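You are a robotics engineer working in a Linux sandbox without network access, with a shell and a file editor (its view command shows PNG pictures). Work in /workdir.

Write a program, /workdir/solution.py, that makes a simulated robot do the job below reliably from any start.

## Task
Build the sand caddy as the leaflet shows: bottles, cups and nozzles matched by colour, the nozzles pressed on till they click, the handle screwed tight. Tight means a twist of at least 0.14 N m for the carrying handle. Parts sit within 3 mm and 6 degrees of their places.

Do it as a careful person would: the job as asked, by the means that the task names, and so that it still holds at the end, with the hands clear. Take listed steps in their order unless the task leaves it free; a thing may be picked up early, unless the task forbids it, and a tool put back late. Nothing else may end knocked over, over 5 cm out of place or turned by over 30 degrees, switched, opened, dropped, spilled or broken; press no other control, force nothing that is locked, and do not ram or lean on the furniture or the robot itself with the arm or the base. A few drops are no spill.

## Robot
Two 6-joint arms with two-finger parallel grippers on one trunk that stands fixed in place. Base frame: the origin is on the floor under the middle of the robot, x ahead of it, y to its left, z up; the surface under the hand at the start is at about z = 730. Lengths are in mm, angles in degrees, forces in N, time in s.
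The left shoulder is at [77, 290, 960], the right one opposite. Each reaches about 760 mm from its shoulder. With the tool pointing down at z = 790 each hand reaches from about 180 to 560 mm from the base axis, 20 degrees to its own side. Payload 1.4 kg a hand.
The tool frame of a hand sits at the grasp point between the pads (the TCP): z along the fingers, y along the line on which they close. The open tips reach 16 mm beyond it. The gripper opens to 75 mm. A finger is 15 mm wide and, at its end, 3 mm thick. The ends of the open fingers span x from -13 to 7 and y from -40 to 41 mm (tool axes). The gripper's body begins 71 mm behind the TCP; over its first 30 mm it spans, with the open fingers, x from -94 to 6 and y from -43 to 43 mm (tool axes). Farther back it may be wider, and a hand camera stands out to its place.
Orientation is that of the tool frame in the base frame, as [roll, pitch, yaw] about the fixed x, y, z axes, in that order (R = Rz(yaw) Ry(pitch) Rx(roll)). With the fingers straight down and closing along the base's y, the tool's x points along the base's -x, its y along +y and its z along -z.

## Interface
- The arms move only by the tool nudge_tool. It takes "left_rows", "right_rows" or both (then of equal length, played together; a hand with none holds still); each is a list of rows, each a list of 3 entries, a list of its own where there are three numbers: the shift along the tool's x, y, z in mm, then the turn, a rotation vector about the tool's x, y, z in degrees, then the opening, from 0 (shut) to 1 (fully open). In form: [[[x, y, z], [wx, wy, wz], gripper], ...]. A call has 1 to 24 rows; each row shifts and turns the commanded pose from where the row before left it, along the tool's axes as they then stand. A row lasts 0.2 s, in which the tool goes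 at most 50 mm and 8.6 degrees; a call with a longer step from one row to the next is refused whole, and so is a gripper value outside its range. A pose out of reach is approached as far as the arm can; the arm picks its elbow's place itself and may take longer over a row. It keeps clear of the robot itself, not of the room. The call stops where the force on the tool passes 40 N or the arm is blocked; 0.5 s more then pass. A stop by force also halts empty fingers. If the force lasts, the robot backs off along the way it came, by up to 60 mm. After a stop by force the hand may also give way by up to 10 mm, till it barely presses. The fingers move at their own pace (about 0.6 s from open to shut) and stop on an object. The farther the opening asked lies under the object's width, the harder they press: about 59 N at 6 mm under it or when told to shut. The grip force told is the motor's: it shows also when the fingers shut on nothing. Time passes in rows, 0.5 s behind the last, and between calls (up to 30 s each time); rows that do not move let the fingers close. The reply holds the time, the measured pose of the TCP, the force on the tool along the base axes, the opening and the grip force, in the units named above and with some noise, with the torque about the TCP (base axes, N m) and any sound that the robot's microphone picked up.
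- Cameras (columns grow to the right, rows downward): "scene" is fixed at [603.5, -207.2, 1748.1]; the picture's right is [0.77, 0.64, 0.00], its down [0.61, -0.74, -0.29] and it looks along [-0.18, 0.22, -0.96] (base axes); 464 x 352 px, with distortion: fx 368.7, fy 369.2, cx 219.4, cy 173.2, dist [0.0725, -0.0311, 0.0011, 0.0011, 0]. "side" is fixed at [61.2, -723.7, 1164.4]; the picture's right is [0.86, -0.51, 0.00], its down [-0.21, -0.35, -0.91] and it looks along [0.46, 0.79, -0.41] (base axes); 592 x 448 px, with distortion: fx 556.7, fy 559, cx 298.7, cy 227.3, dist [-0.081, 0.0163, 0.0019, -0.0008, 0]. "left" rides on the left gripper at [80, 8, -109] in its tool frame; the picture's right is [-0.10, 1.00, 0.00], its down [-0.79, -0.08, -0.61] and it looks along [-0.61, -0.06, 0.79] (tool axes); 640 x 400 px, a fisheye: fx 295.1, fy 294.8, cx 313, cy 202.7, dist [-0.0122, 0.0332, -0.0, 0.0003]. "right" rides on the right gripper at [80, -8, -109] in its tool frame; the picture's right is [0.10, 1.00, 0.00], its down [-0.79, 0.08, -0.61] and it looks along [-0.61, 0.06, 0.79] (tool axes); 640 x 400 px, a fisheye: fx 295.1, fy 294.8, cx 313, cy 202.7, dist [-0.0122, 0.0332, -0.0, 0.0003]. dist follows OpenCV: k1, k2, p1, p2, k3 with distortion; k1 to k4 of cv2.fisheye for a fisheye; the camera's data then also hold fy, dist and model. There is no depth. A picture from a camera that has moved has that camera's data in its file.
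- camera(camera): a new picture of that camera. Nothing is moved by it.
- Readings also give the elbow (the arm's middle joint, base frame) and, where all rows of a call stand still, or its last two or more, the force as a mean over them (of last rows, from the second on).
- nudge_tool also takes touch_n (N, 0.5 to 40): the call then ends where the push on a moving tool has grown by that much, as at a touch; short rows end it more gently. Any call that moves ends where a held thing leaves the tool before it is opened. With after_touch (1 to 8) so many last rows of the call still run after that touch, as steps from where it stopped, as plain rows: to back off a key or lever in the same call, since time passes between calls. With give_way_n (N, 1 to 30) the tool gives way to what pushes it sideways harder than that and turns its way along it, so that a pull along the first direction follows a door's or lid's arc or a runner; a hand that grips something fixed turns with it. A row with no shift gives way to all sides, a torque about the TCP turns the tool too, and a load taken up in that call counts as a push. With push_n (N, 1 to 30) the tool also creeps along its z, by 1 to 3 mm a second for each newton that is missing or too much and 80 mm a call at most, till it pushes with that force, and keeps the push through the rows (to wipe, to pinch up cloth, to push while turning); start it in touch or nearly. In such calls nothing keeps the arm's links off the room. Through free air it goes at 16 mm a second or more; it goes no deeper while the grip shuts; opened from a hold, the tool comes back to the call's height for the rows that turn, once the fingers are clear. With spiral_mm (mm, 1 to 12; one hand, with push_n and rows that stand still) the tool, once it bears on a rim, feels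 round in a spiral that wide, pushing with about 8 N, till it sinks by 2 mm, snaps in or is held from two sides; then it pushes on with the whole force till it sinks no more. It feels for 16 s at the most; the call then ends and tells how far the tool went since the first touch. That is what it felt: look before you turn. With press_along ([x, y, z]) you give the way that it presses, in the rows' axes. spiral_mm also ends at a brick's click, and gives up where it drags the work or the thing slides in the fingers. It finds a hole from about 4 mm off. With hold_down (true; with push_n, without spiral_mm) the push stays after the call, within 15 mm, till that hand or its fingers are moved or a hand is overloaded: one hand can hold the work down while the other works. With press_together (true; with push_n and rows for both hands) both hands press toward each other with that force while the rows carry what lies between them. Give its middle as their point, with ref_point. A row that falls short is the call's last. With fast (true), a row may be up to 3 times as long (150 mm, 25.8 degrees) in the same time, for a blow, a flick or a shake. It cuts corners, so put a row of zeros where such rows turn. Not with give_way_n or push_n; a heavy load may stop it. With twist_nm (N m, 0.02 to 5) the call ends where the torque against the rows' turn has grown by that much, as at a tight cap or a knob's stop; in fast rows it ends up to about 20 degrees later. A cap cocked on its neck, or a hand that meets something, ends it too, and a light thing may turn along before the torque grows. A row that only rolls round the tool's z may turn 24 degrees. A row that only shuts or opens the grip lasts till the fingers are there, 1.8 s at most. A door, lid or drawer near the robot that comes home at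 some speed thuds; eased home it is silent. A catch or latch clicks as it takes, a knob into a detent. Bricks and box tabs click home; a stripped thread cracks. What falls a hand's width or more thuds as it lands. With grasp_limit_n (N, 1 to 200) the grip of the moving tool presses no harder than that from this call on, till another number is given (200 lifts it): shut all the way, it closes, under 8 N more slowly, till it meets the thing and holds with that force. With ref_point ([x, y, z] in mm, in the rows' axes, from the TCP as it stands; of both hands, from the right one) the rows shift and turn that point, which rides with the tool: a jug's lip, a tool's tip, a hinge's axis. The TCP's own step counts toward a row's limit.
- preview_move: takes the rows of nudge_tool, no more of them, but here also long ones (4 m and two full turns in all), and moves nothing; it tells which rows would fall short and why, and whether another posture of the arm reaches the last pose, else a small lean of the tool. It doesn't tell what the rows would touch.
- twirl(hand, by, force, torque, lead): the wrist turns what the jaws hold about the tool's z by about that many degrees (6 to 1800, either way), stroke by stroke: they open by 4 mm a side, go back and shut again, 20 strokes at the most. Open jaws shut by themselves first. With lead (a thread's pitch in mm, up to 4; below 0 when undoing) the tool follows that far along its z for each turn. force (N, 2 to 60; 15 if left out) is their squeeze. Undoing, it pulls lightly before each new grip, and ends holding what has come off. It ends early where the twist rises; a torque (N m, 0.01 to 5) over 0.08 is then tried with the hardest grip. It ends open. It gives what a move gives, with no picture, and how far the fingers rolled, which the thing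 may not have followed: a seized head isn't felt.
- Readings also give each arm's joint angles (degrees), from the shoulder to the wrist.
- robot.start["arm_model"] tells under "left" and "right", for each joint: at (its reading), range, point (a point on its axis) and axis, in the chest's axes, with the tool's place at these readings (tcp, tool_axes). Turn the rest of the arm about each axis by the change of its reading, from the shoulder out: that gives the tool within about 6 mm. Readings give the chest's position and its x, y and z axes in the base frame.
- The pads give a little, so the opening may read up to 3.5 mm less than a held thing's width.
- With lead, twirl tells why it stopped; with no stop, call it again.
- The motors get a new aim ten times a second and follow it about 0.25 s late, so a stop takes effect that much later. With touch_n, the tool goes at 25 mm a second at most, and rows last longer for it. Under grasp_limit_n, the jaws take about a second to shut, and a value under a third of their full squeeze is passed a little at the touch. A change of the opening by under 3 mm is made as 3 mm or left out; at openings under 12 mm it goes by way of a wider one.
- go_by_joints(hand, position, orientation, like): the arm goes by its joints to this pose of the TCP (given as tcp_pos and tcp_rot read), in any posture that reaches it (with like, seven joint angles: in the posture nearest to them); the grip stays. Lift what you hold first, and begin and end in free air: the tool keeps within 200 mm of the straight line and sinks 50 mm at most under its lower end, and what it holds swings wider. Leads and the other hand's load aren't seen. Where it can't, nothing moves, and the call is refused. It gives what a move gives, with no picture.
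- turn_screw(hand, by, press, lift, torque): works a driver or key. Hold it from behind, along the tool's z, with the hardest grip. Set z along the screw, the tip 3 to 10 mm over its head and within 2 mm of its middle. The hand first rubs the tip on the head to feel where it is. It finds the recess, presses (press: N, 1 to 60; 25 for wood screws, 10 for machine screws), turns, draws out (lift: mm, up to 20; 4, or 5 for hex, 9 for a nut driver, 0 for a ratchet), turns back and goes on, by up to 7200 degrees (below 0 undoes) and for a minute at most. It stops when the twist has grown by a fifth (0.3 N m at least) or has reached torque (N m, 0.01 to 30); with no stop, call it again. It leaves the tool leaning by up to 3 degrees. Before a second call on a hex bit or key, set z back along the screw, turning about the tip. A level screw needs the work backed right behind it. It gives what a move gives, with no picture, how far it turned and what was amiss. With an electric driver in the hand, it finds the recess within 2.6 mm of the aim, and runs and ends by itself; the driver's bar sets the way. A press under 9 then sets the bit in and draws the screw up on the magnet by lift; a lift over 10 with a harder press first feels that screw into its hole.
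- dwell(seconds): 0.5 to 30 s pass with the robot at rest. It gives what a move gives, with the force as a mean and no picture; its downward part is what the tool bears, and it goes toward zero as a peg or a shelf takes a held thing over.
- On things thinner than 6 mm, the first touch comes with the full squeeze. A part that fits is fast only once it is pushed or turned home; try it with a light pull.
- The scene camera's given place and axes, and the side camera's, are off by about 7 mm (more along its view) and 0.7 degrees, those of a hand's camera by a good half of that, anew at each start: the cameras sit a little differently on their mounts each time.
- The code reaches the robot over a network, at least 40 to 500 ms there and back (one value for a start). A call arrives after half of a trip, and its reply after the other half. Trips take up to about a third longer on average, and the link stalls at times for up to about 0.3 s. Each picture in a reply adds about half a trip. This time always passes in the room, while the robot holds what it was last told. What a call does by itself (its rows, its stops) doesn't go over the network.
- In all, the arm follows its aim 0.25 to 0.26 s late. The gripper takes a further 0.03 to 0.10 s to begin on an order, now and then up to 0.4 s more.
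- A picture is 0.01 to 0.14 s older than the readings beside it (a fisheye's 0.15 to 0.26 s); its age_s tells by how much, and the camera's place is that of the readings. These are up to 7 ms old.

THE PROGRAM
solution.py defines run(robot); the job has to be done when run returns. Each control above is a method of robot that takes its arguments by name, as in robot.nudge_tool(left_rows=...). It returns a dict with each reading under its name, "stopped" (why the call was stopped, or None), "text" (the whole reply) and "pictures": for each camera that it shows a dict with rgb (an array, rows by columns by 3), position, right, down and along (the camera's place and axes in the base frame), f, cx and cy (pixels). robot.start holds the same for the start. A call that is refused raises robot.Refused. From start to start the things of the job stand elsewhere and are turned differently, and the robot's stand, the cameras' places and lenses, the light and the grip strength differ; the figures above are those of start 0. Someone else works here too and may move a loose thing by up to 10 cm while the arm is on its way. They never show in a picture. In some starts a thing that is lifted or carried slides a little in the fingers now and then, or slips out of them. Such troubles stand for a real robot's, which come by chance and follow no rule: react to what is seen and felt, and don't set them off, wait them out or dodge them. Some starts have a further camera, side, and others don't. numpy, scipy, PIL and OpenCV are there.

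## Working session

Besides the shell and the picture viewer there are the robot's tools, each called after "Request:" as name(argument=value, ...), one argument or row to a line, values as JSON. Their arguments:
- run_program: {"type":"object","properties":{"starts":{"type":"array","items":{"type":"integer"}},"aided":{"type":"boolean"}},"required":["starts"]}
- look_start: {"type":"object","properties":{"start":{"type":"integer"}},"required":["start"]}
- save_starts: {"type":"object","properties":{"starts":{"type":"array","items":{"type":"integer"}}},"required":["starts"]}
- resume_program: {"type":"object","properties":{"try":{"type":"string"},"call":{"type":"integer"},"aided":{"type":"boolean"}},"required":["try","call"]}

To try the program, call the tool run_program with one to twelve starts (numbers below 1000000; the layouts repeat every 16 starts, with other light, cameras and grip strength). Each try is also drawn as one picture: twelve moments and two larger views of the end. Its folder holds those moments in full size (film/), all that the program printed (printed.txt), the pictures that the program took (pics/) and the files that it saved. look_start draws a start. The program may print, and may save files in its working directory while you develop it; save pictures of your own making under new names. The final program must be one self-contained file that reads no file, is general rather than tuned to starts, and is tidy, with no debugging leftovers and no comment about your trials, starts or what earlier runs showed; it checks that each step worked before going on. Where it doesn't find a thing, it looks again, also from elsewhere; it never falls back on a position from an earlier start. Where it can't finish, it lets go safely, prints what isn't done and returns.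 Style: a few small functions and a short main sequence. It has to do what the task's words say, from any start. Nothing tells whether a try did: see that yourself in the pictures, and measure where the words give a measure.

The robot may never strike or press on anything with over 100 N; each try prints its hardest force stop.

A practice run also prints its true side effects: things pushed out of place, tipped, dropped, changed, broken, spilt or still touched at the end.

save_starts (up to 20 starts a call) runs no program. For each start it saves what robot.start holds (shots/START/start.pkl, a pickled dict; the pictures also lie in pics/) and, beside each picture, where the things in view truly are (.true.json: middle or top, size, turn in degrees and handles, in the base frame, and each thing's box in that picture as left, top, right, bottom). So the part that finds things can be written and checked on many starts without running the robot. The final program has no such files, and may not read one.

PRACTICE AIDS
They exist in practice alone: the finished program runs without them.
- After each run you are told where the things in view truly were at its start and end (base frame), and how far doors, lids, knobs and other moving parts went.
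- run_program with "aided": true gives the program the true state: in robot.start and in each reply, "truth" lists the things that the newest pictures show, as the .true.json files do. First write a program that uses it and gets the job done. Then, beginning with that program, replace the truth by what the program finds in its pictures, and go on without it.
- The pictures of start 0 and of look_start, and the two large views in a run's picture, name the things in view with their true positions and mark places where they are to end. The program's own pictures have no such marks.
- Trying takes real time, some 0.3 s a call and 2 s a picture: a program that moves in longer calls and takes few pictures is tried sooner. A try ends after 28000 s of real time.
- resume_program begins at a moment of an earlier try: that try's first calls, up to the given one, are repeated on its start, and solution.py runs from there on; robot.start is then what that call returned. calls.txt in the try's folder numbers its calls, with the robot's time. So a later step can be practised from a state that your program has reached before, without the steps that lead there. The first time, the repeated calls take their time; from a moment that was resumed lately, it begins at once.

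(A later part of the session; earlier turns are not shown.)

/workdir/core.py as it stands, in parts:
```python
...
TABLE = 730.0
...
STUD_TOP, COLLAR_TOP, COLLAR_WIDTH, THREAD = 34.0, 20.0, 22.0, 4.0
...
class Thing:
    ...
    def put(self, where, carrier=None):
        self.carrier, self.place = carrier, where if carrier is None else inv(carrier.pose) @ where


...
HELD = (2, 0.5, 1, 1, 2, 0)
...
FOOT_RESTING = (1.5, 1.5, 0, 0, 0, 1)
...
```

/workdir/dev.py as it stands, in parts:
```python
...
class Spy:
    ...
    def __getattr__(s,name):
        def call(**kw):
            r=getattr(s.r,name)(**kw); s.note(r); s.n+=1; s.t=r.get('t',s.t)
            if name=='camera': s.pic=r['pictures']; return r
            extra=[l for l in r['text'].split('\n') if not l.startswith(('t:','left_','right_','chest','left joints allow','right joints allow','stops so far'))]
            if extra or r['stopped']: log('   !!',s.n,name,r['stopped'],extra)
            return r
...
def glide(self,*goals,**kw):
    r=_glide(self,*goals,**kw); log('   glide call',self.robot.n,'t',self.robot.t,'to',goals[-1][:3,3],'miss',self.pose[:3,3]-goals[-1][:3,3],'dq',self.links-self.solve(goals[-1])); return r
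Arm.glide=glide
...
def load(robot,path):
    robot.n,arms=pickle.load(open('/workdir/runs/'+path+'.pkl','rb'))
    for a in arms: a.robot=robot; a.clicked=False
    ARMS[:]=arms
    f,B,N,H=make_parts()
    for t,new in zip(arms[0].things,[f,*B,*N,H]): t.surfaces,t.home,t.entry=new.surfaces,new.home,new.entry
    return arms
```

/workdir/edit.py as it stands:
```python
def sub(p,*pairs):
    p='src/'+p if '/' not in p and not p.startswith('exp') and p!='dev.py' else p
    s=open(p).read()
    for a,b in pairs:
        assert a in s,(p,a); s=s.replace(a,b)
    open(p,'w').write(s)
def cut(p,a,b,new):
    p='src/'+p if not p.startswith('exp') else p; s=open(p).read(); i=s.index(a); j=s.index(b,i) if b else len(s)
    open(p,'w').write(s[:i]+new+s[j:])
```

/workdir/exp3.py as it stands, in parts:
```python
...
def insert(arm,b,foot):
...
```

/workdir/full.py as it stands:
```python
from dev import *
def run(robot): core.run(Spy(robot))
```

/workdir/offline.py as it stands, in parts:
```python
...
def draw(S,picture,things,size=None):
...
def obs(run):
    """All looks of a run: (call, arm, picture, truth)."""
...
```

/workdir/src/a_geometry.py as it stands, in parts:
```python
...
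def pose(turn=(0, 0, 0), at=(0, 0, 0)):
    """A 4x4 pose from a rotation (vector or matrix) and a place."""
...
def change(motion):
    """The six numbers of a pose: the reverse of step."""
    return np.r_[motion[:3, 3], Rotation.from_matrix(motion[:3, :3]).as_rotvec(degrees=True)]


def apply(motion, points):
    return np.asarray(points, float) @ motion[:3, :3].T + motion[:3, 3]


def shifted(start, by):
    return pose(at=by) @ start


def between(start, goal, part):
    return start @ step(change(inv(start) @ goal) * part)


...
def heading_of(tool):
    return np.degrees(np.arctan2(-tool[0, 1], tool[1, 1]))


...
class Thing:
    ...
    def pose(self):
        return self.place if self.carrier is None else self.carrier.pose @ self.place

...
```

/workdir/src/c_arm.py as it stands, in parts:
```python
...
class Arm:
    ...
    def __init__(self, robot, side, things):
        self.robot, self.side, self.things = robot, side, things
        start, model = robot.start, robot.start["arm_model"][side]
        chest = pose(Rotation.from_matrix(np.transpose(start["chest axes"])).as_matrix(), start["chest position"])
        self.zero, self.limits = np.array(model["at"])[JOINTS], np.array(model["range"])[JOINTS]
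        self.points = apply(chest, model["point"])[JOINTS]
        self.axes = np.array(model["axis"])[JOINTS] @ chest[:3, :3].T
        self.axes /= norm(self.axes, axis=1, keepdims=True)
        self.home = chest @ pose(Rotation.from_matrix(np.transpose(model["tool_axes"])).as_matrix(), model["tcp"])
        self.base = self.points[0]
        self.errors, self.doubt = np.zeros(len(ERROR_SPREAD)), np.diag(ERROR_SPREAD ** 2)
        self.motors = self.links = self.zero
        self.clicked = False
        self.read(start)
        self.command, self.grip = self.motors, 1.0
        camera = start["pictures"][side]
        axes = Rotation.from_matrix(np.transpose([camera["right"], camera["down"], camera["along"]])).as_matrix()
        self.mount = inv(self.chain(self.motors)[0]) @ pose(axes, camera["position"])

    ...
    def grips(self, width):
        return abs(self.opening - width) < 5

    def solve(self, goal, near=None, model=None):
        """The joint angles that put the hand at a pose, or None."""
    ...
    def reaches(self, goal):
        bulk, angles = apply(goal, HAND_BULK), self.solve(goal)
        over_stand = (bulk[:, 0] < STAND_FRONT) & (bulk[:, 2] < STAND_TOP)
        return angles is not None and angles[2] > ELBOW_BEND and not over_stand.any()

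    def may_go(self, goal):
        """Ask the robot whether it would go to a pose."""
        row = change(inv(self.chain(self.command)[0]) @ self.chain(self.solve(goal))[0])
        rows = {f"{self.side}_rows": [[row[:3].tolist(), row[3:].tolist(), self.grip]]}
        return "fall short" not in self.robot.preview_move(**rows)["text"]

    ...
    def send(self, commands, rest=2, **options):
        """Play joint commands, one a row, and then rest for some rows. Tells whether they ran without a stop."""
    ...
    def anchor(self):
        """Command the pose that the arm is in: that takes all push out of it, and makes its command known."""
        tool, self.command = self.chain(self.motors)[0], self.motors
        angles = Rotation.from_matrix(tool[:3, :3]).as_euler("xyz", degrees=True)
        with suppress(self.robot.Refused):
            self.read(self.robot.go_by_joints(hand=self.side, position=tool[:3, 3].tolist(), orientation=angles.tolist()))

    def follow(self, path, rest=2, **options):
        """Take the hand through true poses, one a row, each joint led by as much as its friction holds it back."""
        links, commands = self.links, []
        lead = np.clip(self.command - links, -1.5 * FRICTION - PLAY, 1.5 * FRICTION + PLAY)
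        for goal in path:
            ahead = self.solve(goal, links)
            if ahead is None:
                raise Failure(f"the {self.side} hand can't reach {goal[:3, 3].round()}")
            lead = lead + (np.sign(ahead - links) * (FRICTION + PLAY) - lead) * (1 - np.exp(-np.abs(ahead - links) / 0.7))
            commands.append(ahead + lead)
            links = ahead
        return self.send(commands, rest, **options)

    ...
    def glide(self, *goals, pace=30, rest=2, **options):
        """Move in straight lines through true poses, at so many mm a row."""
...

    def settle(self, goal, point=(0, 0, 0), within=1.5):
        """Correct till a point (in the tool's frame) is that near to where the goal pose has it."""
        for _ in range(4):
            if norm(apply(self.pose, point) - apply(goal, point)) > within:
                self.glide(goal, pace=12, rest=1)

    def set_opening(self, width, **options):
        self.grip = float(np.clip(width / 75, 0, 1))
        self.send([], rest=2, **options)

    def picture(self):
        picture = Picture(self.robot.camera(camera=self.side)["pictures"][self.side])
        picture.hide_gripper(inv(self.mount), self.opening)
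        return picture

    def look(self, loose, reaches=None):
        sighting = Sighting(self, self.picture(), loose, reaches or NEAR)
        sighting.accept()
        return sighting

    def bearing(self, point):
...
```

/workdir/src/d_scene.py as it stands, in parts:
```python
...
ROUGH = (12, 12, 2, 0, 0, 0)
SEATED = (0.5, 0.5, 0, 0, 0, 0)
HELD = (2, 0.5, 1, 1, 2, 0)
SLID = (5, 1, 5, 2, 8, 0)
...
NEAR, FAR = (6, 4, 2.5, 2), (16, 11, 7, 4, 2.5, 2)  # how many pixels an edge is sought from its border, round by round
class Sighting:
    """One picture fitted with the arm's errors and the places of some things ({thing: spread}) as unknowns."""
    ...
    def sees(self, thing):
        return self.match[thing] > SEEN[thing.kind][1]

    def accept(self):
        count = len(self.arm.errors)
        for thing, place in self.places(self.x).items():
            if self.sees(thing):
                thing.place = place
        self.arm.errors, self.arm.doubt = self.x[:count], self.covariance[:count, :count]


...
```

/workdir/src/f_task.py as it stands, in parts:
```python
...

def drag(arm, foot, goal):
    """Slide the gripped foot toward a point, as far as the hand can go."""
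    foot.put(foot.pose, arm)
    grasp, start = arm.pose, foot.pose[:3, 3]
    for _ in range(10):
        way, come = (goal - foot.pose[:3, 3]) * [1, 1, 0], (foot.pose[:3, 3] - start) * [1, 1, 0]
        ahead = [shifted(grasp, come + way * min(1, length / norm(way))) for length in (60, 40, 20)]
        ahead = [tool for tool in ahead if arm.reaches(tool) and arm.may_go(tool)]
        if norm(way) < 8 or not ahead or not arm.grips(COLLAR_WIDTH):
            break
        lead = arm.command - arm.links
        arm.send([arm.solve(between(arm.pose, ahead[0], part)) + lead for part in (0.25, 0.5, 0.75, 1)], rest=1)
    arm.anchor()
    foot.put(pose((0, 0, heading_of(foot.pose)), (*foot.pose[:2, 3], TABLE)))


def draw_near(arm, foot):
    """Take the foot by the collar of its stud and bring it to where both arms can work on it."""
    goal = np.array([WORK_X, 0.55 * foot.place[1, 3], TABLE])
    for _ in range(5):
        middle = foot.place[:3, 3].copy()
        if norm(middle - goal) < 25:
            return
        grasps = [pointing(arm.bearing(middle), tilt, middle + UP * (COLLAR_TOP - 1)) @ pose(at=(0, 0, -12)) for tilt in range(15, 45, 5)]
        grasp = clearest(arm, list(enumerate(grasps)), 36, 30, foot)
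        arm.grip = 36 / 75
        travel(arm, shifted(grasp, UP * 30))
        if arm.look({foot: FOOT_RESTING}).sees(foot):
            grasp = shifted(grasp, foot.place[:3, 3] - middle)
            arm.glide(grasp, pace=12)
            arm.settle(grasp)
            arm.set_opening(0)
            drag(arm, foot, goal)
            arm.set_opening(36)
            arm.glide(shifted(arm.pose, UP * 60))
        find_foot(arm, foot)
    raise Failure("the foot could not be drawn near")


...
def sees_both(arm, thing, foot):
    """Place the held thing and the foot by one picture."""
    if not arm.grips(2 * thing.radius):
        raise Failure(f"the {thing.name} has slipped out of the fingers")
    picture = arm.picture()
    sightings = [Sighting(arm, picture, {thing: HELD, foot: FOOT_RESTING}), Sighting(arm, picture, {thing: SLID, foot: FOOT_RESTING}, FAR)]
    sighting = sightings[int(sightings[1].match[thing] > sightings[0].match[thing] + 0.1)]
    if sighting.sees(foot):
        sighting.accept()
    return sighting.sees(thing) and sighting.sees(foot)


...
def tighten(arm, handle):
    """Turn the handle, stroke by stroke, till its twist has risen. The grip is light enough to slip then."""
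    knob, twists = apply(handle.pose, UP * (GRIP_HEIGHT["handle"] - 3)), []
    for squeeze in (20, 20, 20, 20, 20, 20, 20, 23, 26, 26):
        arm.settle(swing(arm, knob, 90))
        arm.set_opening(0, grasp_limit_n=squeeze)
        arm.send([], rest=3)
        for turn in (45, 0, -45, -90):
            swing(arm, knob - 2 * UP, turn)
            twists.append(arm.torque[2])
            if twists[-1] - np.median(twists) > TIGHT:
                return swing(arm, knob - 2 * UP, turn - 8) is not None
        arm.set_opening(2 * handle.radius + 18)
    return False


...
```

View /workdir/pics/m.png

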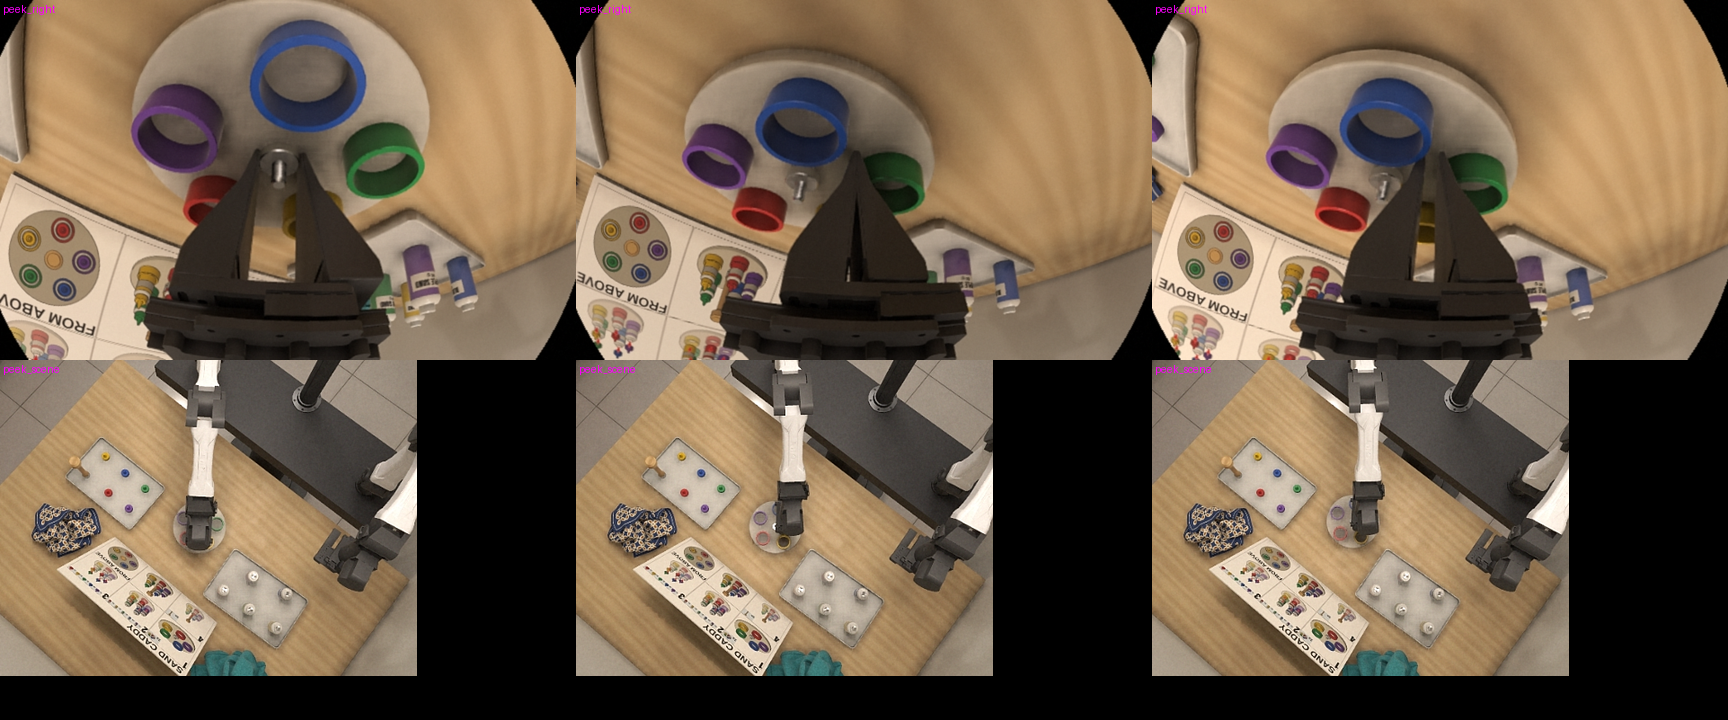

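```bash
cd /workdir && cat > t25.py <<'E'
from offline import *
import sys
ims=[]
for run in ('021_start3','021_start2'):
  for n,A,p,T in obs(run):
    t=A.load
    if t is None or t.kind!='nozzle': continue
    foot=A.things[0]; b=t.base
    S=Sighting(A,p,{t:HELD,foot:FOOT_RESTING,b:(1,1,0,0,0,0)})
    print(run,n,t.name,'h',(t.pose[:3,3]-t.seat)[2].round(),{k.name:(round(v,2),S.shown[k]) for k,v in S.match.items()},'was',change(inv(b.home)@b.place)[:2],'move',S.x[-2:],'sd',np.sqrt(np.diag(S.covariance))[-2:])
    if run=='021_start3' and len(ims)<8: ims.append(draw(S,p,[b,t],420))
cv2.imwrite('pics/m.png',np.vstack([np.hstack(ims[:4]),np.hstack(ims[4:8])]))
E
python3 t25.py
```

```text
021_start3 238 purple nozzle h 45.0 {'purple nozzle': (0.98, 56), 'foot': (0.77, 185), 'purple bottle': (0.59, 78)} was [0. 0.] move [ 0.53 -0.41] sd [0.25 0.29]
021_start3 240 purple nozzle h 19.0 {'purple nozzle': (0.98, 56), 'foot': (0.75, 212), 'purple bottle': (0.65, 72)} was [0. 0.] move [ 0.54 -0.52] sd [0.24 0.26]
021_start3 287 purple nozzle h 42.0 {'purple nozzle': (1.0, 54), 'foot': (0.75, 191), 'purple bottle': (0.62, 77)} was [0. 0.] move [ 0.55 -0.25] sd [0.25 0.28]
021_start3 289 purple nozzle h 24.0 {'purple nozzle': (1.0, 54), 'foot': (0.75, 204), 'purple bottle': (0.67, 73)} was [0. 0.] move [ 0.61 -0.16] sd [0.23 0.26]
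021_start3 318 blue nozzle h 49.0 {'blue nozzle': (1.0, 54), 'foot': (0.74, 160), 'blue bottle': (0.64, 72)} was [0. 0.] move [ 0.69 -0.37] sd [0.25 0.27]
021_start3 320 blue nozzle h 21.0 {'blue nozzle': (0.87, 54), 'foot': (0.63, 201), 'blue bottle': (0.59, 73)} was [0. 0.] move [ 0.85 -0.38] sd [0.22 0.25]
021_start3 374 green nozzle h 50.0 {'green nozzle': (0.73, 55), 'foot': (0.84, 244), 'green bottle': (0.65, 72)} was [ 0.55 -0.34] move [ 0.62 -0.13] sd [0.24 0.25]
021_start3 376 green nozzle h 19.0 {'green nozzle': (0.77, 56), 'foot': (0.83, 286), 'green bottle': (0.6, 72)} was [ 0.55 -0.34] move [ 0.62 -0.15] sd [0.22 0.23]
021_start3 419 yellow nozzle h 45.0 {'yellow nozzle': (0.94, 66), 'foot': (0.9, 218), 'yellow bottle': (0.7, 92)} was [ 0.7 -0.4] move [0.55 0.18] sd [0.25 0.25]
021_start3 421 yellow nozzle h 18.0 {'yellow nozzle': (0.95, 65), 'foot': (0.92, 200), 'yellow bottle': (0.74, 92)} was [ 0.7 -0.4] move [0.64 0.4 ] sd [0.24 0.25]
021_start3 446 red nozzle h 44.0 {'red nozzle': (1.0, 53), 'foot': (0.83, 226), 'red bottle': (0.71, 78)} was [ 0.15 -0.83] move [0.06 0.03] sd [0.23 0.28]
021_start3 448 red nozzle h 18.0 {'red nozzle': (0.94, 53), 'foot': (0.79, 214), 'red bottle': (0.6, 73)} was [ 0.15 -0.83] move [0.08 0.2 ] sd [0.2  0.25]
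021_start2 223 purple nozzle h 45.0 {'purple nozzle': (1.0, 63), 'foot': (0.73, 164), 'purple bottle': (0.61, 76)} was [ 0.62 -0.25] move [0.27 0.15] sd [0.22 0.29]
021_start2 225 purple nozzle h 24.0 {'purple nozzle': (1.0, 63), 'foot': (0.77, 184), 'purple bottle': (0.64, 77)} was [ 0.62 -0.25] move [0.23 0.22] sd [0.2  0.26]
021_start2 254 blue nozzle h 46.0 {'blue nozzle': (0.98, 57), 'foot': (0.77, 167), 'blue bottle': (0.61, 76)} was [0.7  0.17] move [0.51 0.35] sd [0.22 0.28]
021_start2 256 blue nozzle h 16.0 {'blue nozzle': (1.0, 57), 'foot': (0.78, 218), 'blue bottle': (0.51, 71)} was [0.7  0.17] move [0.46 0.34] sd [0.2  0.26]
021_start2 286 green nozzle h 50.0 {'green nozzle': (0.7, 54), 'foot': (0.85, 258), 'green bottle': (0.57, 75)} was [0. 0.] move [ 0.72 -0.07] sd [0.22 0.26]
021_start2 288 green nozzle h 21.0 {'green nozzle': (0.7, 54), 'foot': (0.9, 254), 'green bottle': (0.61, 71)} was [0. 0.] move [0.97 0.08] sd [0.2  0.25]
021_start2 320 yellow nozzle h 43.0 {'yellow nozzle': (1.0, 72), 'foot': (0.93, 237), 'yellow bottle': (0.6, 95)} was [0. 0.] move [ 0.92 -0.24] sd [0.22 0.27]
021_start2 322 yellow nozzle h 17.0 {'yellow nozzle': (1.0, 72), 'foot': (0.96, 198), 'yellow bottle': (0.73, 92)} was [0. 0.] move [ 0.83 -0.03] sd [0.19 0.26]
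021_start2 359 red nozzle h 45.0 {'red nozzle': (1.0, 50), 'foot': (0.82, 269), 'red bottle': (0.63, 73)} was [ 0.65 -0.5 ] move [0.31 0.14] sd [0.23 0.3 ]
021_start2 361 red nozzle h 22.0 {'red nozzle': (0.9, 51), 'foot': (0.83, 261), 'red bottle': (0.59, 63)} was [ 0.65 -0.5 ] move [0.31 0.58] sd [0.22 0.25]
```

View /workdir/pics/m.png

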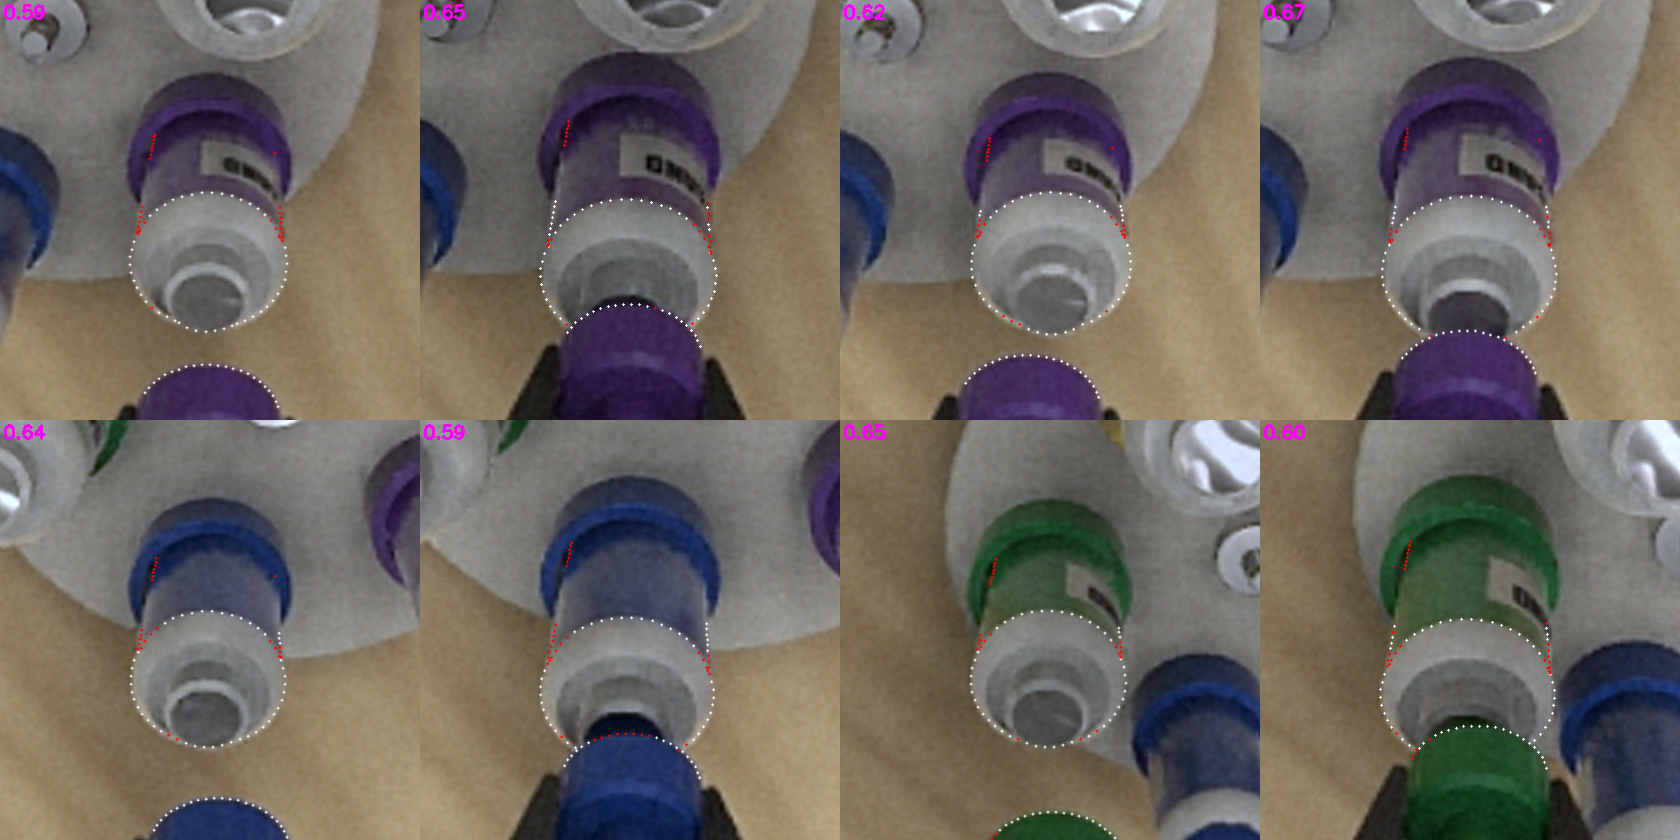

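```bash
cd /workdir && cat > /tmp/e.py <<'E'
import sys; sys.path.insert(0,'/workdir')
from edit import *
sub('c_arm.py',
('''        sighting = Sighting(self, self.picture(), loose, reaches or NEAR)
        sighting.accept()
''','''        sighting = Sighting(self, self.picture(), loose, reaches or NEAR)
        if any(sighting.sees(thing) for thing in loose):
            sighting.accept()
'''),
('''        self.clicked = False
''','''        self.trim, self.clicked = np.zeros(6), False
'''),
('lead = np.clip(self.command - links, -1.5','lead = np.clip(self.command - links - self.trim, -1.5'),
('''            commands.append(ahead + lead)
''','''            self.trim = self.trim * np.exp(-norm(ahead - links) / 25)
            commands.append(ahead + lead + self.trim)
'''))
cut('c_arm.py','    def settle(','    def set_opening','''    def settle(self, goal, point=(0, 0, 0), within=1.5):
        """Correct till a point (in the tool's frame) is that near to where the goal pose has it, trimming joints that hang."""
        for _ in range(4):
            if norm((apply(self.pose, point) - apply(goal, point)) * [1, 1, 0.6]) > within:
                before = self.solve(goal) - self.links
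                self.glide(goal, pace=12, rest=1)
                miss = self.solve(goal) - self.links
                self.trim = self.trim + np.clip(0.5 * miss, -0.4, 0.4) * (miss * before > 0.6 * before ** 2)

''')
cut('f_task.py','def drag(','def draw_near','''def drag(arm, foot, goal):
    """Slide the gripped foot toward a point, as far as the hand can go."""
    foot.put(foot.pose, arm)
    grasp, start = arm.pose, foot.pose[:3, 3]
    for count in range(24):
        way, come = (goal - foot.pose[:3, 3]) * [1, 1, 0], (foot.pose[:3, 3] - start) * [1, 1, 0]
        ahead = shifted(grasp, come + way * min(1, (18 if count < 5 else 30) / norm(way)))
        if norm(way) < 8 or not (arm.grips(COLLAR_WIDTH) and arm.reaches(ahead) and arm.may_go(ahead)):
            break
        lead = arm.command - arm.links
        arm.send([arm.solve(between(arm.pose, ahead, part)) + lead for part in (0.5, 1)], rest=1)
    arm.anchor()
    foot.put(pose((0, 0, heading_of(foot.pose)), (*foot.pose[:2, 3], TABLE)))


''')
sub('f_task.py',('''            arm.set_opening(36)
''','''            if arm.grips(COLLAR_WIDTH):
                arm.set_opening(36)
'''),
('''    picture = arm.picture()
    sightings = [Sighting(arm, picture, {thing: HELD, foot: FOOT_RESTING}), Sighting(arm, picture, {thing: SLID, foot: FOOT_RESTING}, FAR)]
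''','''    picture, below = arm.picture(), {thing.base: SEATED, foot: FOOT_RESTING}
    sightings = [Sighting(arm, picture, {thing: HELD, **below}), Sighting(arm, picture, {thing: SLID, **below}, FAR)]
'''),
('(20, 20, 20, 20, 20, 20, 20, 23, 26, 26)','[23] * 7 + [27] * 3'))
sub('d_scene.py',('SEATED = (0.5, 0.5,','SEATED = (0.8, 0.8,'))
sub('dev.py',("'dq',self.links-self.solve(goals[-1]))","'dq',self.links-self.solve(goals[-1]),'lead',self.command-self.links,'trim',self.trim)"),
("if extra or r['stopped']:","if (extra and extra!=['every row is in reach']) or r['stopped']:"),
("a.robot=robot; a.clicked=False","a.robot=robot; a.clicked=False; a.trim=getattr(a,'trim',np.zeros(6))"))
E
python3 /tmp/e.py && python3 build.py && python3 -c "import dev" && echo "import sys; sys.path.insert(0,'/workdir')
from full import run" > solution.py; rm -f dev.txt
```

```text
(no output)
```

Request:
run_program(
  starts=[4,5,6,7,8,9,10,11],
  aided=true,
)

```text
start 4: the program ran to its end; ended at 507 s after 387 calls; force stops 0; side effects: caddy handle is still touched; picture: runs/025_start4/film.png
truly, at the start (base frame, mm): caddy foot middle [492.0, 107.0, 747.0], turned -105.0 degrees; red sand bottle middle [542.0, 311.0, 772.0], turned -142.0 degrees; yellow sand bottle middle [550.0, 499.0, 772.0], turned -67.0 degrees; green sand bottle middle [548.0, 405.0, 772.0], turned -92.0 degrees; blue sand bottle middle [449.0, 445.0, 772.0], turned 112.0 degrees; purple sand bottle middle [460.0, 362.0, 772.0], turned -67.0 degrees; red nozzle middle [554.0, -173.0, 749.0], turned -91.0 degrees; yellow nozzle middle [467.0, -258.0, 749.0], turned -91.0 degrees; green nozzle middle [471.0, -88.0, 749.0], turned -91.0 degrees; blue nozzle middle [470.0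, -172.0, 749.0], turned -91.0 degrees; purple nozzle middle [554.0, -88.0, 749.0], turned -91.0 degrees; carrying handle middle [553.0, -268.0, 812.0], turned -91.0 degrees; nozzle tray middle [514.0, -177.0, 738.0], turned -91.0 degrees; bottle tray middle [506.0, 406.0, 737.0], turned -92.0 degrees
truly, at the end (base frame, mm): caddy foot middle [319.0, 62.0, 747.0], turned -102.0 degrees; red sand bottle middle [264.0, 72.0, 782.0], turned 69.0 degrees; yellow sand bottle middle [291.0, 14.0, 782.0], turned -160.0 degrees; green sand bottle middle [356.0, 20.0, 782.0], turned -167.0 degrees; blue sand bottle middle [370.0, 84.0, 782.0], turned 57.0 degrees; purple sand bottle middle [313.0, 118.0, 782.0], turned -112.0 degrees; red nozzle middle [264.0, 72.0, 828.0], turned 58.0 degrees; yellow nozzle middle [291.0, 14.0, 827.0], turned -42.0 degrees; green nozzle middle [356.0, 20.0, 827.0], turned -70.0 degrees; blue nozzle middle [370.0, 84.0, 827.0], turned -56.0 degrees; purple nozzle middle [313.0, 118.0, 827.0], turned -54.0 degrees; carrying handle middle [310.0, 61.0, 854.0], turned -38.0 degrees; bottle tray middle [506.0, 406.0, 737.0], turned -92.0 degrees; nozzle tray middle [514.0, -177.0, 738.0], turned -91.0 degrees; caddy leaflet middle [737.0, 139.0, 863.0], turned -93.0 degrees
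Trying again: the right hand finds no pose that it can reach
Trying again: the right hand finds no pose that it can reach
Trying again: the right hand finds no pose that it can reach
Trying again: the right hand finds no pose that it can reach
Trying again: the right hand finds no pose that it can reach
Stopped: the handle could not be put on. Not put on: handle

start 5: the program ran to its end; ended at 616 s after 446 calls; force stops 0; side effects: none; picture: runs/025_start5/film.png
truly, at the start (base frame, mm): caddy foot middle [443.0, -34.0, 747.0], turned -80.0 degrees; red sand bottle middle [507.0, 167.0, 772.0], turned -139.0 degrees; yellow sand bottle middle [505.0, 355.0, 772.0], turned -64.0 degrees; green sand bottle middle [508.0, 261.0, 772.0], turned -89.0 degrees; blue sand bottle middle [339.0, 346.0, 768.0], turned 129.0 degrees; purple sand bottle middle [423.0, 214.0, 772.0], turned -64.0 degrees; red nozzle middle [505.0, -325.0, 749.0], turned -93.0 degrees; yellow nozzle middle [414.0, -407.0, 749.0], turned -93.0 degrees; green nozzle middle [425.0, -237.0, 749.0], turned -93.0 degrees; blue nozzle middle [421.0, -321.0, 749.0], turned -93.0 degrees; purple nozzle middle [508.0, -240.0, 749.0], turned -93.0 degrees; carrying handle middle [500.0, -420.0, 812.0], turned -93.0 degrees; bottle tray middle [466.0, 261.0, 737.0], turned -89.0 degrees; nozzle tray middle [465.0, -328.0, 738.0], turned -93.0 degrees; caddy leaflet middle [682.0, -4.0, 863.0], turned -88.0 degrees
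truly, at the end (base frame, mm): caddy foot middle [315.0, -20.0, 747.0], turned -80.0 degrees; red sand bottle middle [259.0, -29.0, 782.0], turned 119.0 degrees; yellow sand bottle middle [306.0, -76.0, 782.0], turned -127.0 degrees; green sand bottle middle [364.0, -45.0, 782.0], turned -132.0 degrees; blue sand bottle middle [354.0, 21.0, 782.0], turned 77.0 degrees; purple sand bottle middle [289.0, 30.0, 782.0], turned -100.0 degrees; red nozzle middle [259.0, -29.0, 827.0], turned -73.0 degrees; yellow nozzle middle [306.0, -76.0, 828.0], turned -30.0 degrees; green nozzle middle [364.0, -45.0, 828.0], turned -60.0 degrees; blue nozzle middle [354.0, 21.0, 828.0], turned -60.0 degrees; purple nozzle middle [289.0, 30.0, 828.0], turned -44.0 degrees; carrying handle middle [315.0, -20.0, 829.0], turned -27.0 degrees; nozzle tray middle [465.0, -328.0, 738.0], turned -93.0 degrees; bottle tray middle [466.0, 261.0, 737.0], turned -89.0 degrees; batik mat middle [680.0, -342.0, 754.0], its own corners [[761.0, -301.0, 731.0], [679.0, -440.0, 733.0], [738.0, -390.0, 754.0], [622.0, -274.0, 731.0]], 22% lying open
The sand caddy is built.

start 6: the program ran to its end; ended at 756 s after 498 calls; force stops 0; side effects: none; picture: runs/025_start6/film.png
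truly, at the start (base frame, mm): caddy foot middle [461.0, 25.0, 747.0], turned -76.0 degrees; red sand bottle middle [503.0, 227.0, 772.0], turned -140.0 degrees; yellow sand bottle middle [503.0, 415.0, 772.0], turned -65.0 degrees; green sand bottle middle [505.0, 321.0, 772.0], turned -90.0 degrees; blue sand bottle middle [311.0, 332.0, 768.0], turned -59.0 degrees; purple sand bottle middle [419.0, 275.0, 772.0], turned -65.0 degrees; red nozzle middle [483.0, -246.0, 749.0], turned -97.0 degrees; yellow nozzle middle [387.0, -321.0, 749.0], turned -97.0 degrees; green nozzle middle [409.0, -152.0, 749.0], turned -97.0 degrees; blue nozzle middle [400.0, -236.0, 749.0], turned -97.0 degrees; purple nozzle middle [492.0, -161.0, 749.0], turned -97.0 degrees; carrying handle middle [471.0, -340.0, 812.0], turned -97.0 degrees; nozzle tray middle [443.0, -245.0, 738.0], turned -97.0 degrees; bottle tray middle [463.0, 321.0, 737.0], turned -90.0 degrees; batik mat middle [681.0, -292.0, 754.0], its own corners [[761.0, -251.0, 731.0], [679.0, -390.0, 733.0], [738.0, -340.0, 754.0], [622.0, -224.0, 731.0]], 22% lying open; caddy leaflet middle [727.0, 51.0, 863.0], turned -95.0 degrees
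truly, at the end (base frame, mm): caddy foot middle [320.0, 9.0, 747.0], turned -77.0 degrees; red sand bottle middle [265.0, -4.0, 782.0], turned 113.0 degrees; yellow sand bottle middle [316.0, -47.0, 782.0], turned -133.0 degrees; green sand bottle middle [371.0, -13.0, 782.0], turned -138.0 degrees; blue sand bottle middle [357.0, 52.0, 782.0], turned -107.0 degrees; purple sand bottle middle [291.0, 57.0, 782.0], turned -108.0 degrees; red nozzle middle [265.0, -4.0, 827.0], turned -69.0 degrees; yellow nozzle middle [316.0, -47.0, 828.0], turned -49.0 degrees; green nozzle middle [371.0, -13.0, 828.0], turned -78.0 degrees; blue nozzle middle [357.0, 52.0, 828.0], turned -58.0 degrees; purple nozzle middle [291.0, 57.0, 828.0], turned -58.0 degrees; carrying handle middle [320.0, 9.0, 829.0], turned -42.0 degrees; nozzle tray middle [443.0, -245.0, 738.0], turned -97.0 degrees; bottle tray middle [463.0, 321.0, 737.0], turned -90.0 degrees; batik mat middle [681.0, -292.0, 754.0], its own corners [[761.0, -251.0, 731.0], [679.0, -390.0, 733.0], [738.0, -340.0, 754.0], [622.0, -224.0, 731.0]], 22% lying open
The sand caddy is built.

start 7: the program ran to its end; ended at 91 s after 71 calls; force stops 0; side effects: none; picture: runs/025_start7/film.png
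truly, at the start (base frame, mm): caddy foot middle [453.0, -96.0, 747.0], turned 148.0 degrees; red sand bottle middle [503.0, 127.0, 772.0], turned -140.0 degrees; yellow sand bottle middle [503.0, 315.0, 772.0], turned -65.0 degrees; green sand bottle middle [505.0, 221.0, 772.0], turned -90.0 degrees; blue sand bottle middle [278.0, 258.0, 768.0], turned 77.0 degrees; purple sand bottle middle [419.0, 175.0, 772.0], turned -65.0 degrees; red nozzle middle [486.0, -372.0, 749.0], turned -94.0 degrees; yellow nozzle middle [394.0, -453.0, 749.0], turned -94.0 degrees; green nozzle middle [408.0, -284.0, 749.0], turned -94.0 degrees; blue nozzle middle [403.0, -367.0, 749.0], turned -94.0 degrees; purple nozzle middle [490.0, -288.0, 749.0], turned -94.0 degrees; carrying handle middle [480.0, -467.0, 812.0], turned -94.0 degrees; bottle tray middle [463.0, 221.0, 737.0], turned -90.0 degrees; nozzle tray middle [446.0, -375.0, 738.0], turned -94.0 degrees; caddy leaflet middle [690.0, -44.0, 863.0], turned -91.0 degrees
truly, at the end (base frame, mm): caddy foot middle [310.0, -45.0, 747.0], turned 149.0 degrees; red sand bottle middle [503.0, 127.0, 772.0], turned -140.0 degrees; yellow sand bottle middle [503.0, 315.0, 772.0], turned -65.0 degrees; green sand bottle middle [505.0, 221.0, 772.0], turned -90.0 degrees; blue sand bottle middle [278.0, 258.0, 768.0], turned 77.0 degrees; purple sand bottle middle [419.0, 175.0, 772.0], turned -65.0 degrees; red nozzle middle [486.0, -372.0, 749.0], turned -94.0 degrees; yellow nozzle middle [394.0, -453.0, 749.0], turned -94.0 degrees; green nozzle middle [408.0, -284.0, 749.0], turned -94.0 degrees; blue nozzle middle [403.0, -367.0, 749.0], turned -94.0 degrees; purple nozzle middle [490.0, -288.0, 749.0], turned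 -94.0 degrees; carrying handle middle [480.0, -467.0, 812.0], turned -94.0 degrees; nozzle tray middle [446.0, -375.0, 738.0], turned -94.0 degrees; bottle tray middle [463.0, 221.0, 737.0], turned -90.0 degrees
Stopped: the blue bottle is nowhere to be seen. Not put on: purple bottle, blue bottle, green bottle, yellow bottle, red bottle, purple nozzle, blue nozzle, green nozzle, yellow nozzle, red nozzle, handle

start 8: the program ran to its end; ended at 707 s after 536 calls; force stops 0; side effects: none; picture: runs/025_start8/film.png
truly, at the start (base frame, mm): caddy foot middle [464.0, 32.0, 747.0], turned 7.0 degrees; red sand bottle middle [484.0, 225.0, 772.0], turned -144.0 degrees; yellow sand bottle middle [499.0, 413.0, 772.0], turned -69.0 degrees; green sand bottle middle [494.0, 319.0, 772.0], turned -94.0 degrees; blue sand bottle middle [431.0, 394.0, 772.0], turned -137.0 degrees; purple sand bottle middle [404.0, 280.0, 772.0], turned -69.0 degrees; red nozzle middle [487.0, -248.0, 749.0], turned -89.0 degrees; yellow nozzle middle [403.0, -337.0, 749.0], turned -89.0 degrees; green nozzle middle [400.0, -167.0, 749.0], turned -89.0 degrees; blue nozzle middle [403.0, -251.0, 749.0], turned -89.0 degrees; purple nozzle middle [483.0, -163.0, 749.0], turned -89.0 degrees; carrying handle middle [490.0, -343.0, 812.0], turned -89.0 degrees; nozzle tray middle [447.0, -254.0, 738.0], turned -89.0 degrees; bottle tray middle [452.0, 322.0, 737.0], turned -94.0 degrees; caddy leaflet middle [696.0, 30.0, 863.0], turned -91.0 degrees
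truly, at the end (base frame, mm): caddy foot middle [318.0, 26.0, 747.0], turned 1.0 degrees; red sand bottle middle [319.0, -30.0, 782.0], turned -165.0 degrees; yellow sand bottle middle [371.0, 8.0, 782.0], turned -127.0 degrees; green sand bottle middle [351.0, 72.0, 782.0], turned -135.0 degrees; blue sand bottle middle [284.0, 71.0, 782.0], turned -177.0 degrees; purple sand bottle middle [265.0, 8.0, 782.0], turned -120.0 degrees; red nozzle middle [319.0, -30.0, 827.0], turned -59.0 degrees; yellow nozzle middle [371.0, 8.0, 828.0], turned -37.0 degrees; green nozzle middle [351.0, 72.0, 828.0], turned -55.0 degrees; blue nozzle middle [284.0, 71.0, 828.0], turned -54.0 degrees; purple nozzle middle [265.0, 8.0, 827.0], turned -49.0 degrees; carrying handle middle [318.0, 26.0, 829.0], turned -32.0 degrees; bottle tray middle [452.0, 322.0, 737.0], turned -94.0 degrees; nozzle tray middle [447.0, -254.0, 738.0], turned -89.0 degrees; batik mat middle [681.0, -292.0, 754.0], its own corners [[761.0, -251.0, 731.0], [679.0, -390.0, 733.0], [738.0, -340.0, 754.0], [622.0, -224.0, 731.0]], 22% lying open
The sand caddy is built.

start 9: the program ran to its end; ended at 681 s after 454 calls; force stops 0; side effects: none; picture: runs/025_start9/film.png
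truly, at the start (base frame, mm): caddy foot middle [448.0, -19.0, 747.0], turned -60.0 degrees; red sand bottle middle [499.0, 162.0, 772.0], turned -144.0 degrees; yellow sand bottle middle [511.0, 350.0, 772.0], turned -69.0 degrees; green sand bottle middle [507.0, 256.0, 772.0], turned -94.0 degrees; blue sand bottle middle [398.0, 316.0, 772.0], turned 71.0 degrees; purple sand bottle middle [418.0, 215.0, 772.0], turned -69.0 degrees; red nozzle middle [490.0, -303.0, 749.0], turned -94.0 degrees; yellow nozzle middle [399.0, -385.0, 749.0], turned -94.0 degrees; green nozzle middle [411.0, -215.0, 749.0], turned -94.0 degrees; blue nozzle middle [407.0, -299.0, 749.0], turned -94.0 degrees; purple nozzle middle [494.0, -219.0, 749.0], turned -94.0 degrees; carrying handle middle [484.0, -398.0, 812.0], turned -94.0 degrees; nozzle tray middle [450.0, -306.0, 738.0], turned -94.0 degrees; bottle tray middle [465.0, 258.0, 737.0], turned -94.0 degrees; caddy leaflet middle [720.0, -25.0, 863.0], turned -91.0 degrees
truly, at the end (base frame, mm): caddy foot middle [316.0, -3.0, 747.0], turned -60.0 degrees; red sand bottle middle [267.0, -31.0, 782.0], turned 137.0 degrees; yellow sand bottle middle [328.0, -57.0, 782.0], turned -107.0 degrees; green sand bottle middle [371.0, -8.0, 782.0], turned -132.0 degrees; blue sand bottle middle [339.0, 49.0, 782.0], turned 48.0 degrees; purple sand bottle middle [274.0, 34.0, 782.0], turned -106.0 degrees; red nozzle middle [267.0, -31.0, 827.0], turned -80.0 degrees; yellow nozzle middle [328.0, -57.0, 827.0], turned -38.0 degrees; green nozzle middle [371.0, -8.0, 827.0], turned -62.0 degrees; blue nozzle middle [339.0, 49.0, 827.0], turned -60.0 degrees; purple nozzle middle [274.0, 34.0, 827.0], turned -46.0 degrees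; carrying handle middle [316.0, -3.0, 829.0], turned -31.0 degrees; nozzle tray middle [450.0, -306.0, 738.0], turned -94.0 degrees; bottle tray middle [465.0, 258.0, 737.0], turned -94.0 degrees; batik mat middle [680.0, -342.0, 754.0], its own corners [[761.0, -301.0, 731.0], [679.0, -440.0, 733.0], [738.0, -390.0, 754.0], [622.0, -274.0, 731.0]], 22% lying open
The sand caddy is built.

start 10: the program ran to its end; ended at 91 s after 73 calls; force stops 0; side effects: none; picture: runs/025_start10/film.png
truly, at the start (base frame, mm): caddy foot middle [482.0, 63.0, 747.0], turned -88.0 degrees; red sand bottle middle [502.0, 217.0, 772.0], turned -141.0 degrees; yellow sand bottle middle [505.0, 404.0, 772.0], turned -66.0 degrees; green sand bottle middle [505.0, 310.0, 772.0], turned -91.0 degrees; blue sand bottle middle [223.0, 341.0, 768.0], turned 93.0 degrees; purple sand bottle middle [418.0, 266.0, 772.0], turned -66.0 degrees; red nozzle middle [500.0, -277.0, 749.0], turned -94.0 degrees; yellow nozzle middle [408.0, -358.0, 749.0], turned -94.0 degrees; green nozzle middle [420.0, -188.0, 749.0], turned -94.0 degrees; blue nozzle middle [416.0, -272.0, 749.0], turned -94.0 degrees; purple nozzle middle [503.0, -192.0, 749.0], turned -94.0 degrees; carrying handle middle [494.0, -371.0, 812.0], turned -94.0 degrees; nozzle tray middle [460.0, -279.0, 738.0], turned -94.0 degrees; bottle tray middle [463.0, 311.0, 737.0], turned -91.0 degrees; batik mat middle [681.0, -292.0, 754.0], its own corners [[761.0, -251.0, 731.0], [679.0, -390.0, 733.0], [738.0, -340.0, 754.0], [622.0, -224.0, 731.0]], 22% lying open; caddy leaflet middle [730.0, 31.0, 863.0], turned -91.0 degrees
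truly, at the end (base frame, mm): caddy foot middle [320.0, 34.0, 747.0], turned -84.0 degrees; red sand bottle middle [502.0, 217.0, 772.0], turned -141.0 degrees; yellow sand bottle middle [505.0, 404.0, 772.0], turned -66.0 degrees; green sand bottle middle [505.0, 310.0, 772.0], turned -91.0 degrees; blue sand bottle middle [223.0, 341.0, 768.0], turned 93.0 degrees; purple sand bottle middle [418.0, 266.0, 772.0], turned -66.0 degrees; red nozzle middle [500.0, -277.0, 749.0], turned -94.0 degrees; yellow nozzle middle [408.0, -358.0, 749.0], turned -94.0 degrees; green nozzle middle [420.0, -188.0, 749.0], turned -94.0 degrees; blue nozzle middle [416.0, -272.0, 749.0], turned -94.0 degrees; purple nozzle middle [503.0, -192.0, 749.0], turned -94.0 degrees; carrying handle middle [494.0, -371.0, 812.0], turned -94.0 degrees; nozzle tray middle [460.0, -279.0, 738.0], turned -94.0 degrees; bottle tray middle [463.0, 311.0, 737.0], turned -91.0 degrees; batik mat middle [681.0, -292.0, 754.0], its own corners [[761.0, -251.0, 731.0], [679.0, -390.0, 733.0], [738.0, -340.0, 754.0], [622.0, -224.0, 731.0]], 22% lying open
Stopped: the blue bottle is nowhere to be seen. Not put on: purple bottle, blue bottle, green bottle, yellow bottle, red bottle, purple nozzle, blue nozzle, green nozzle, yellow nozzle, red nozzle, handle

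start 11: the program ran to its end; ended at 558 s after 378 calls; force stops 0; side effects: none; picture: runs/025_start11/film.png
truly, at the start (base frame, mm): caddy foot middle [492.0, 79.0, 747.0], turned 44.0 degrees; red sand bottle middle [548.0, 270.0, 772.0], turned -136.0 degrees; yellow sand bottle middle [535.0, 458.0, 772.0], turned -61.0 degrees; green sand bottle middle [543.0, 364.0, 772.0], turned -86.0 degrees; blue sand bottle middle [353.0, 439.0, 768.0], turned 173.0 degrees; purple sand bottle middle [461.0, 312.0, 772.0], turned -61.0 degrees; red nozzle middle [554.0, -197.0, 749.0], turned -87.0 degrees; yellow nozzle middle [473.0, -288.0, 749.0], turned -87.0 degrees; green nozzle middle [464.0, -118.0, 749.0], turned -87.0 degrees; blue nozzle middle [470.0, -202.0, 749.0], turned -87.0 degrees; purple nozzle middle [547.0, -112.0, 749.0], turned -87.0 degrees; carrying handle middle [559.0, -292.0, 812.0], turned -87.0 degrees; bottle tray middle [501.0, 361.0, 737.0], turned -86.0 degrees; nozzle tray middle [514.0, -204.0, 738.0], turned -87.0 degrees
truly, at the end (base frame, mm): caddy foot middle [326.0, 42.0, 747.0], turned 42.0 degrees; red sand bottle middle [365.0, 2.0, 782.0], turned -135.0 degrees; yellow sand bottle middle [377.0, 66.0, 782.0], turned -116.0 degrees; green sand bottle middle [320.0, 99.0, 782.0], turned -152.0 degrees; blue sand bottle middle [270.0, 54.0, 782.0], turned 98.0 degrees; purple sand bottle middle [523.0, -123.0, 751.0], turned -67.0 degrees; red nozzle middle [554.0, -197.0, 749.0], turned -87.0 degrees; yellow nozzle middle [473.0, -288.0, 749.0], turned -87.0 degrees; green nozzle middle [464.0, -119.0, 749.0], turned -87.0 degrees; blue nozzle middle [470.0, -202.0, 749.0], turned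 -87.0 degrees; purple nozzle middle [566.0, -105.0, 752.0], turned -70.0 degrees; carrying handle middle [559.0, -292.0, 812.0], turned -87.0 degrees; bottle tray middle [501.0, 361.0, 737.0], turned -86.0 degrees; nozzle tray middle [514.0, -204.0, 738.0], turned -87.0 degrees
Trying again: the purple nozzle doesn't click
Trying again: the purple nozzle doesn't click
Trying again: the purple nozzle doesn't go in
Trying again: the purple nozzle doesn't click
Trying again: the purple nozzle doesn't click
Stopped: the purple nozzle could not be put on. Not put on: purple nozzle, blue nozzle, green nozzle, yellow nozzle, red nozzle, handle
```

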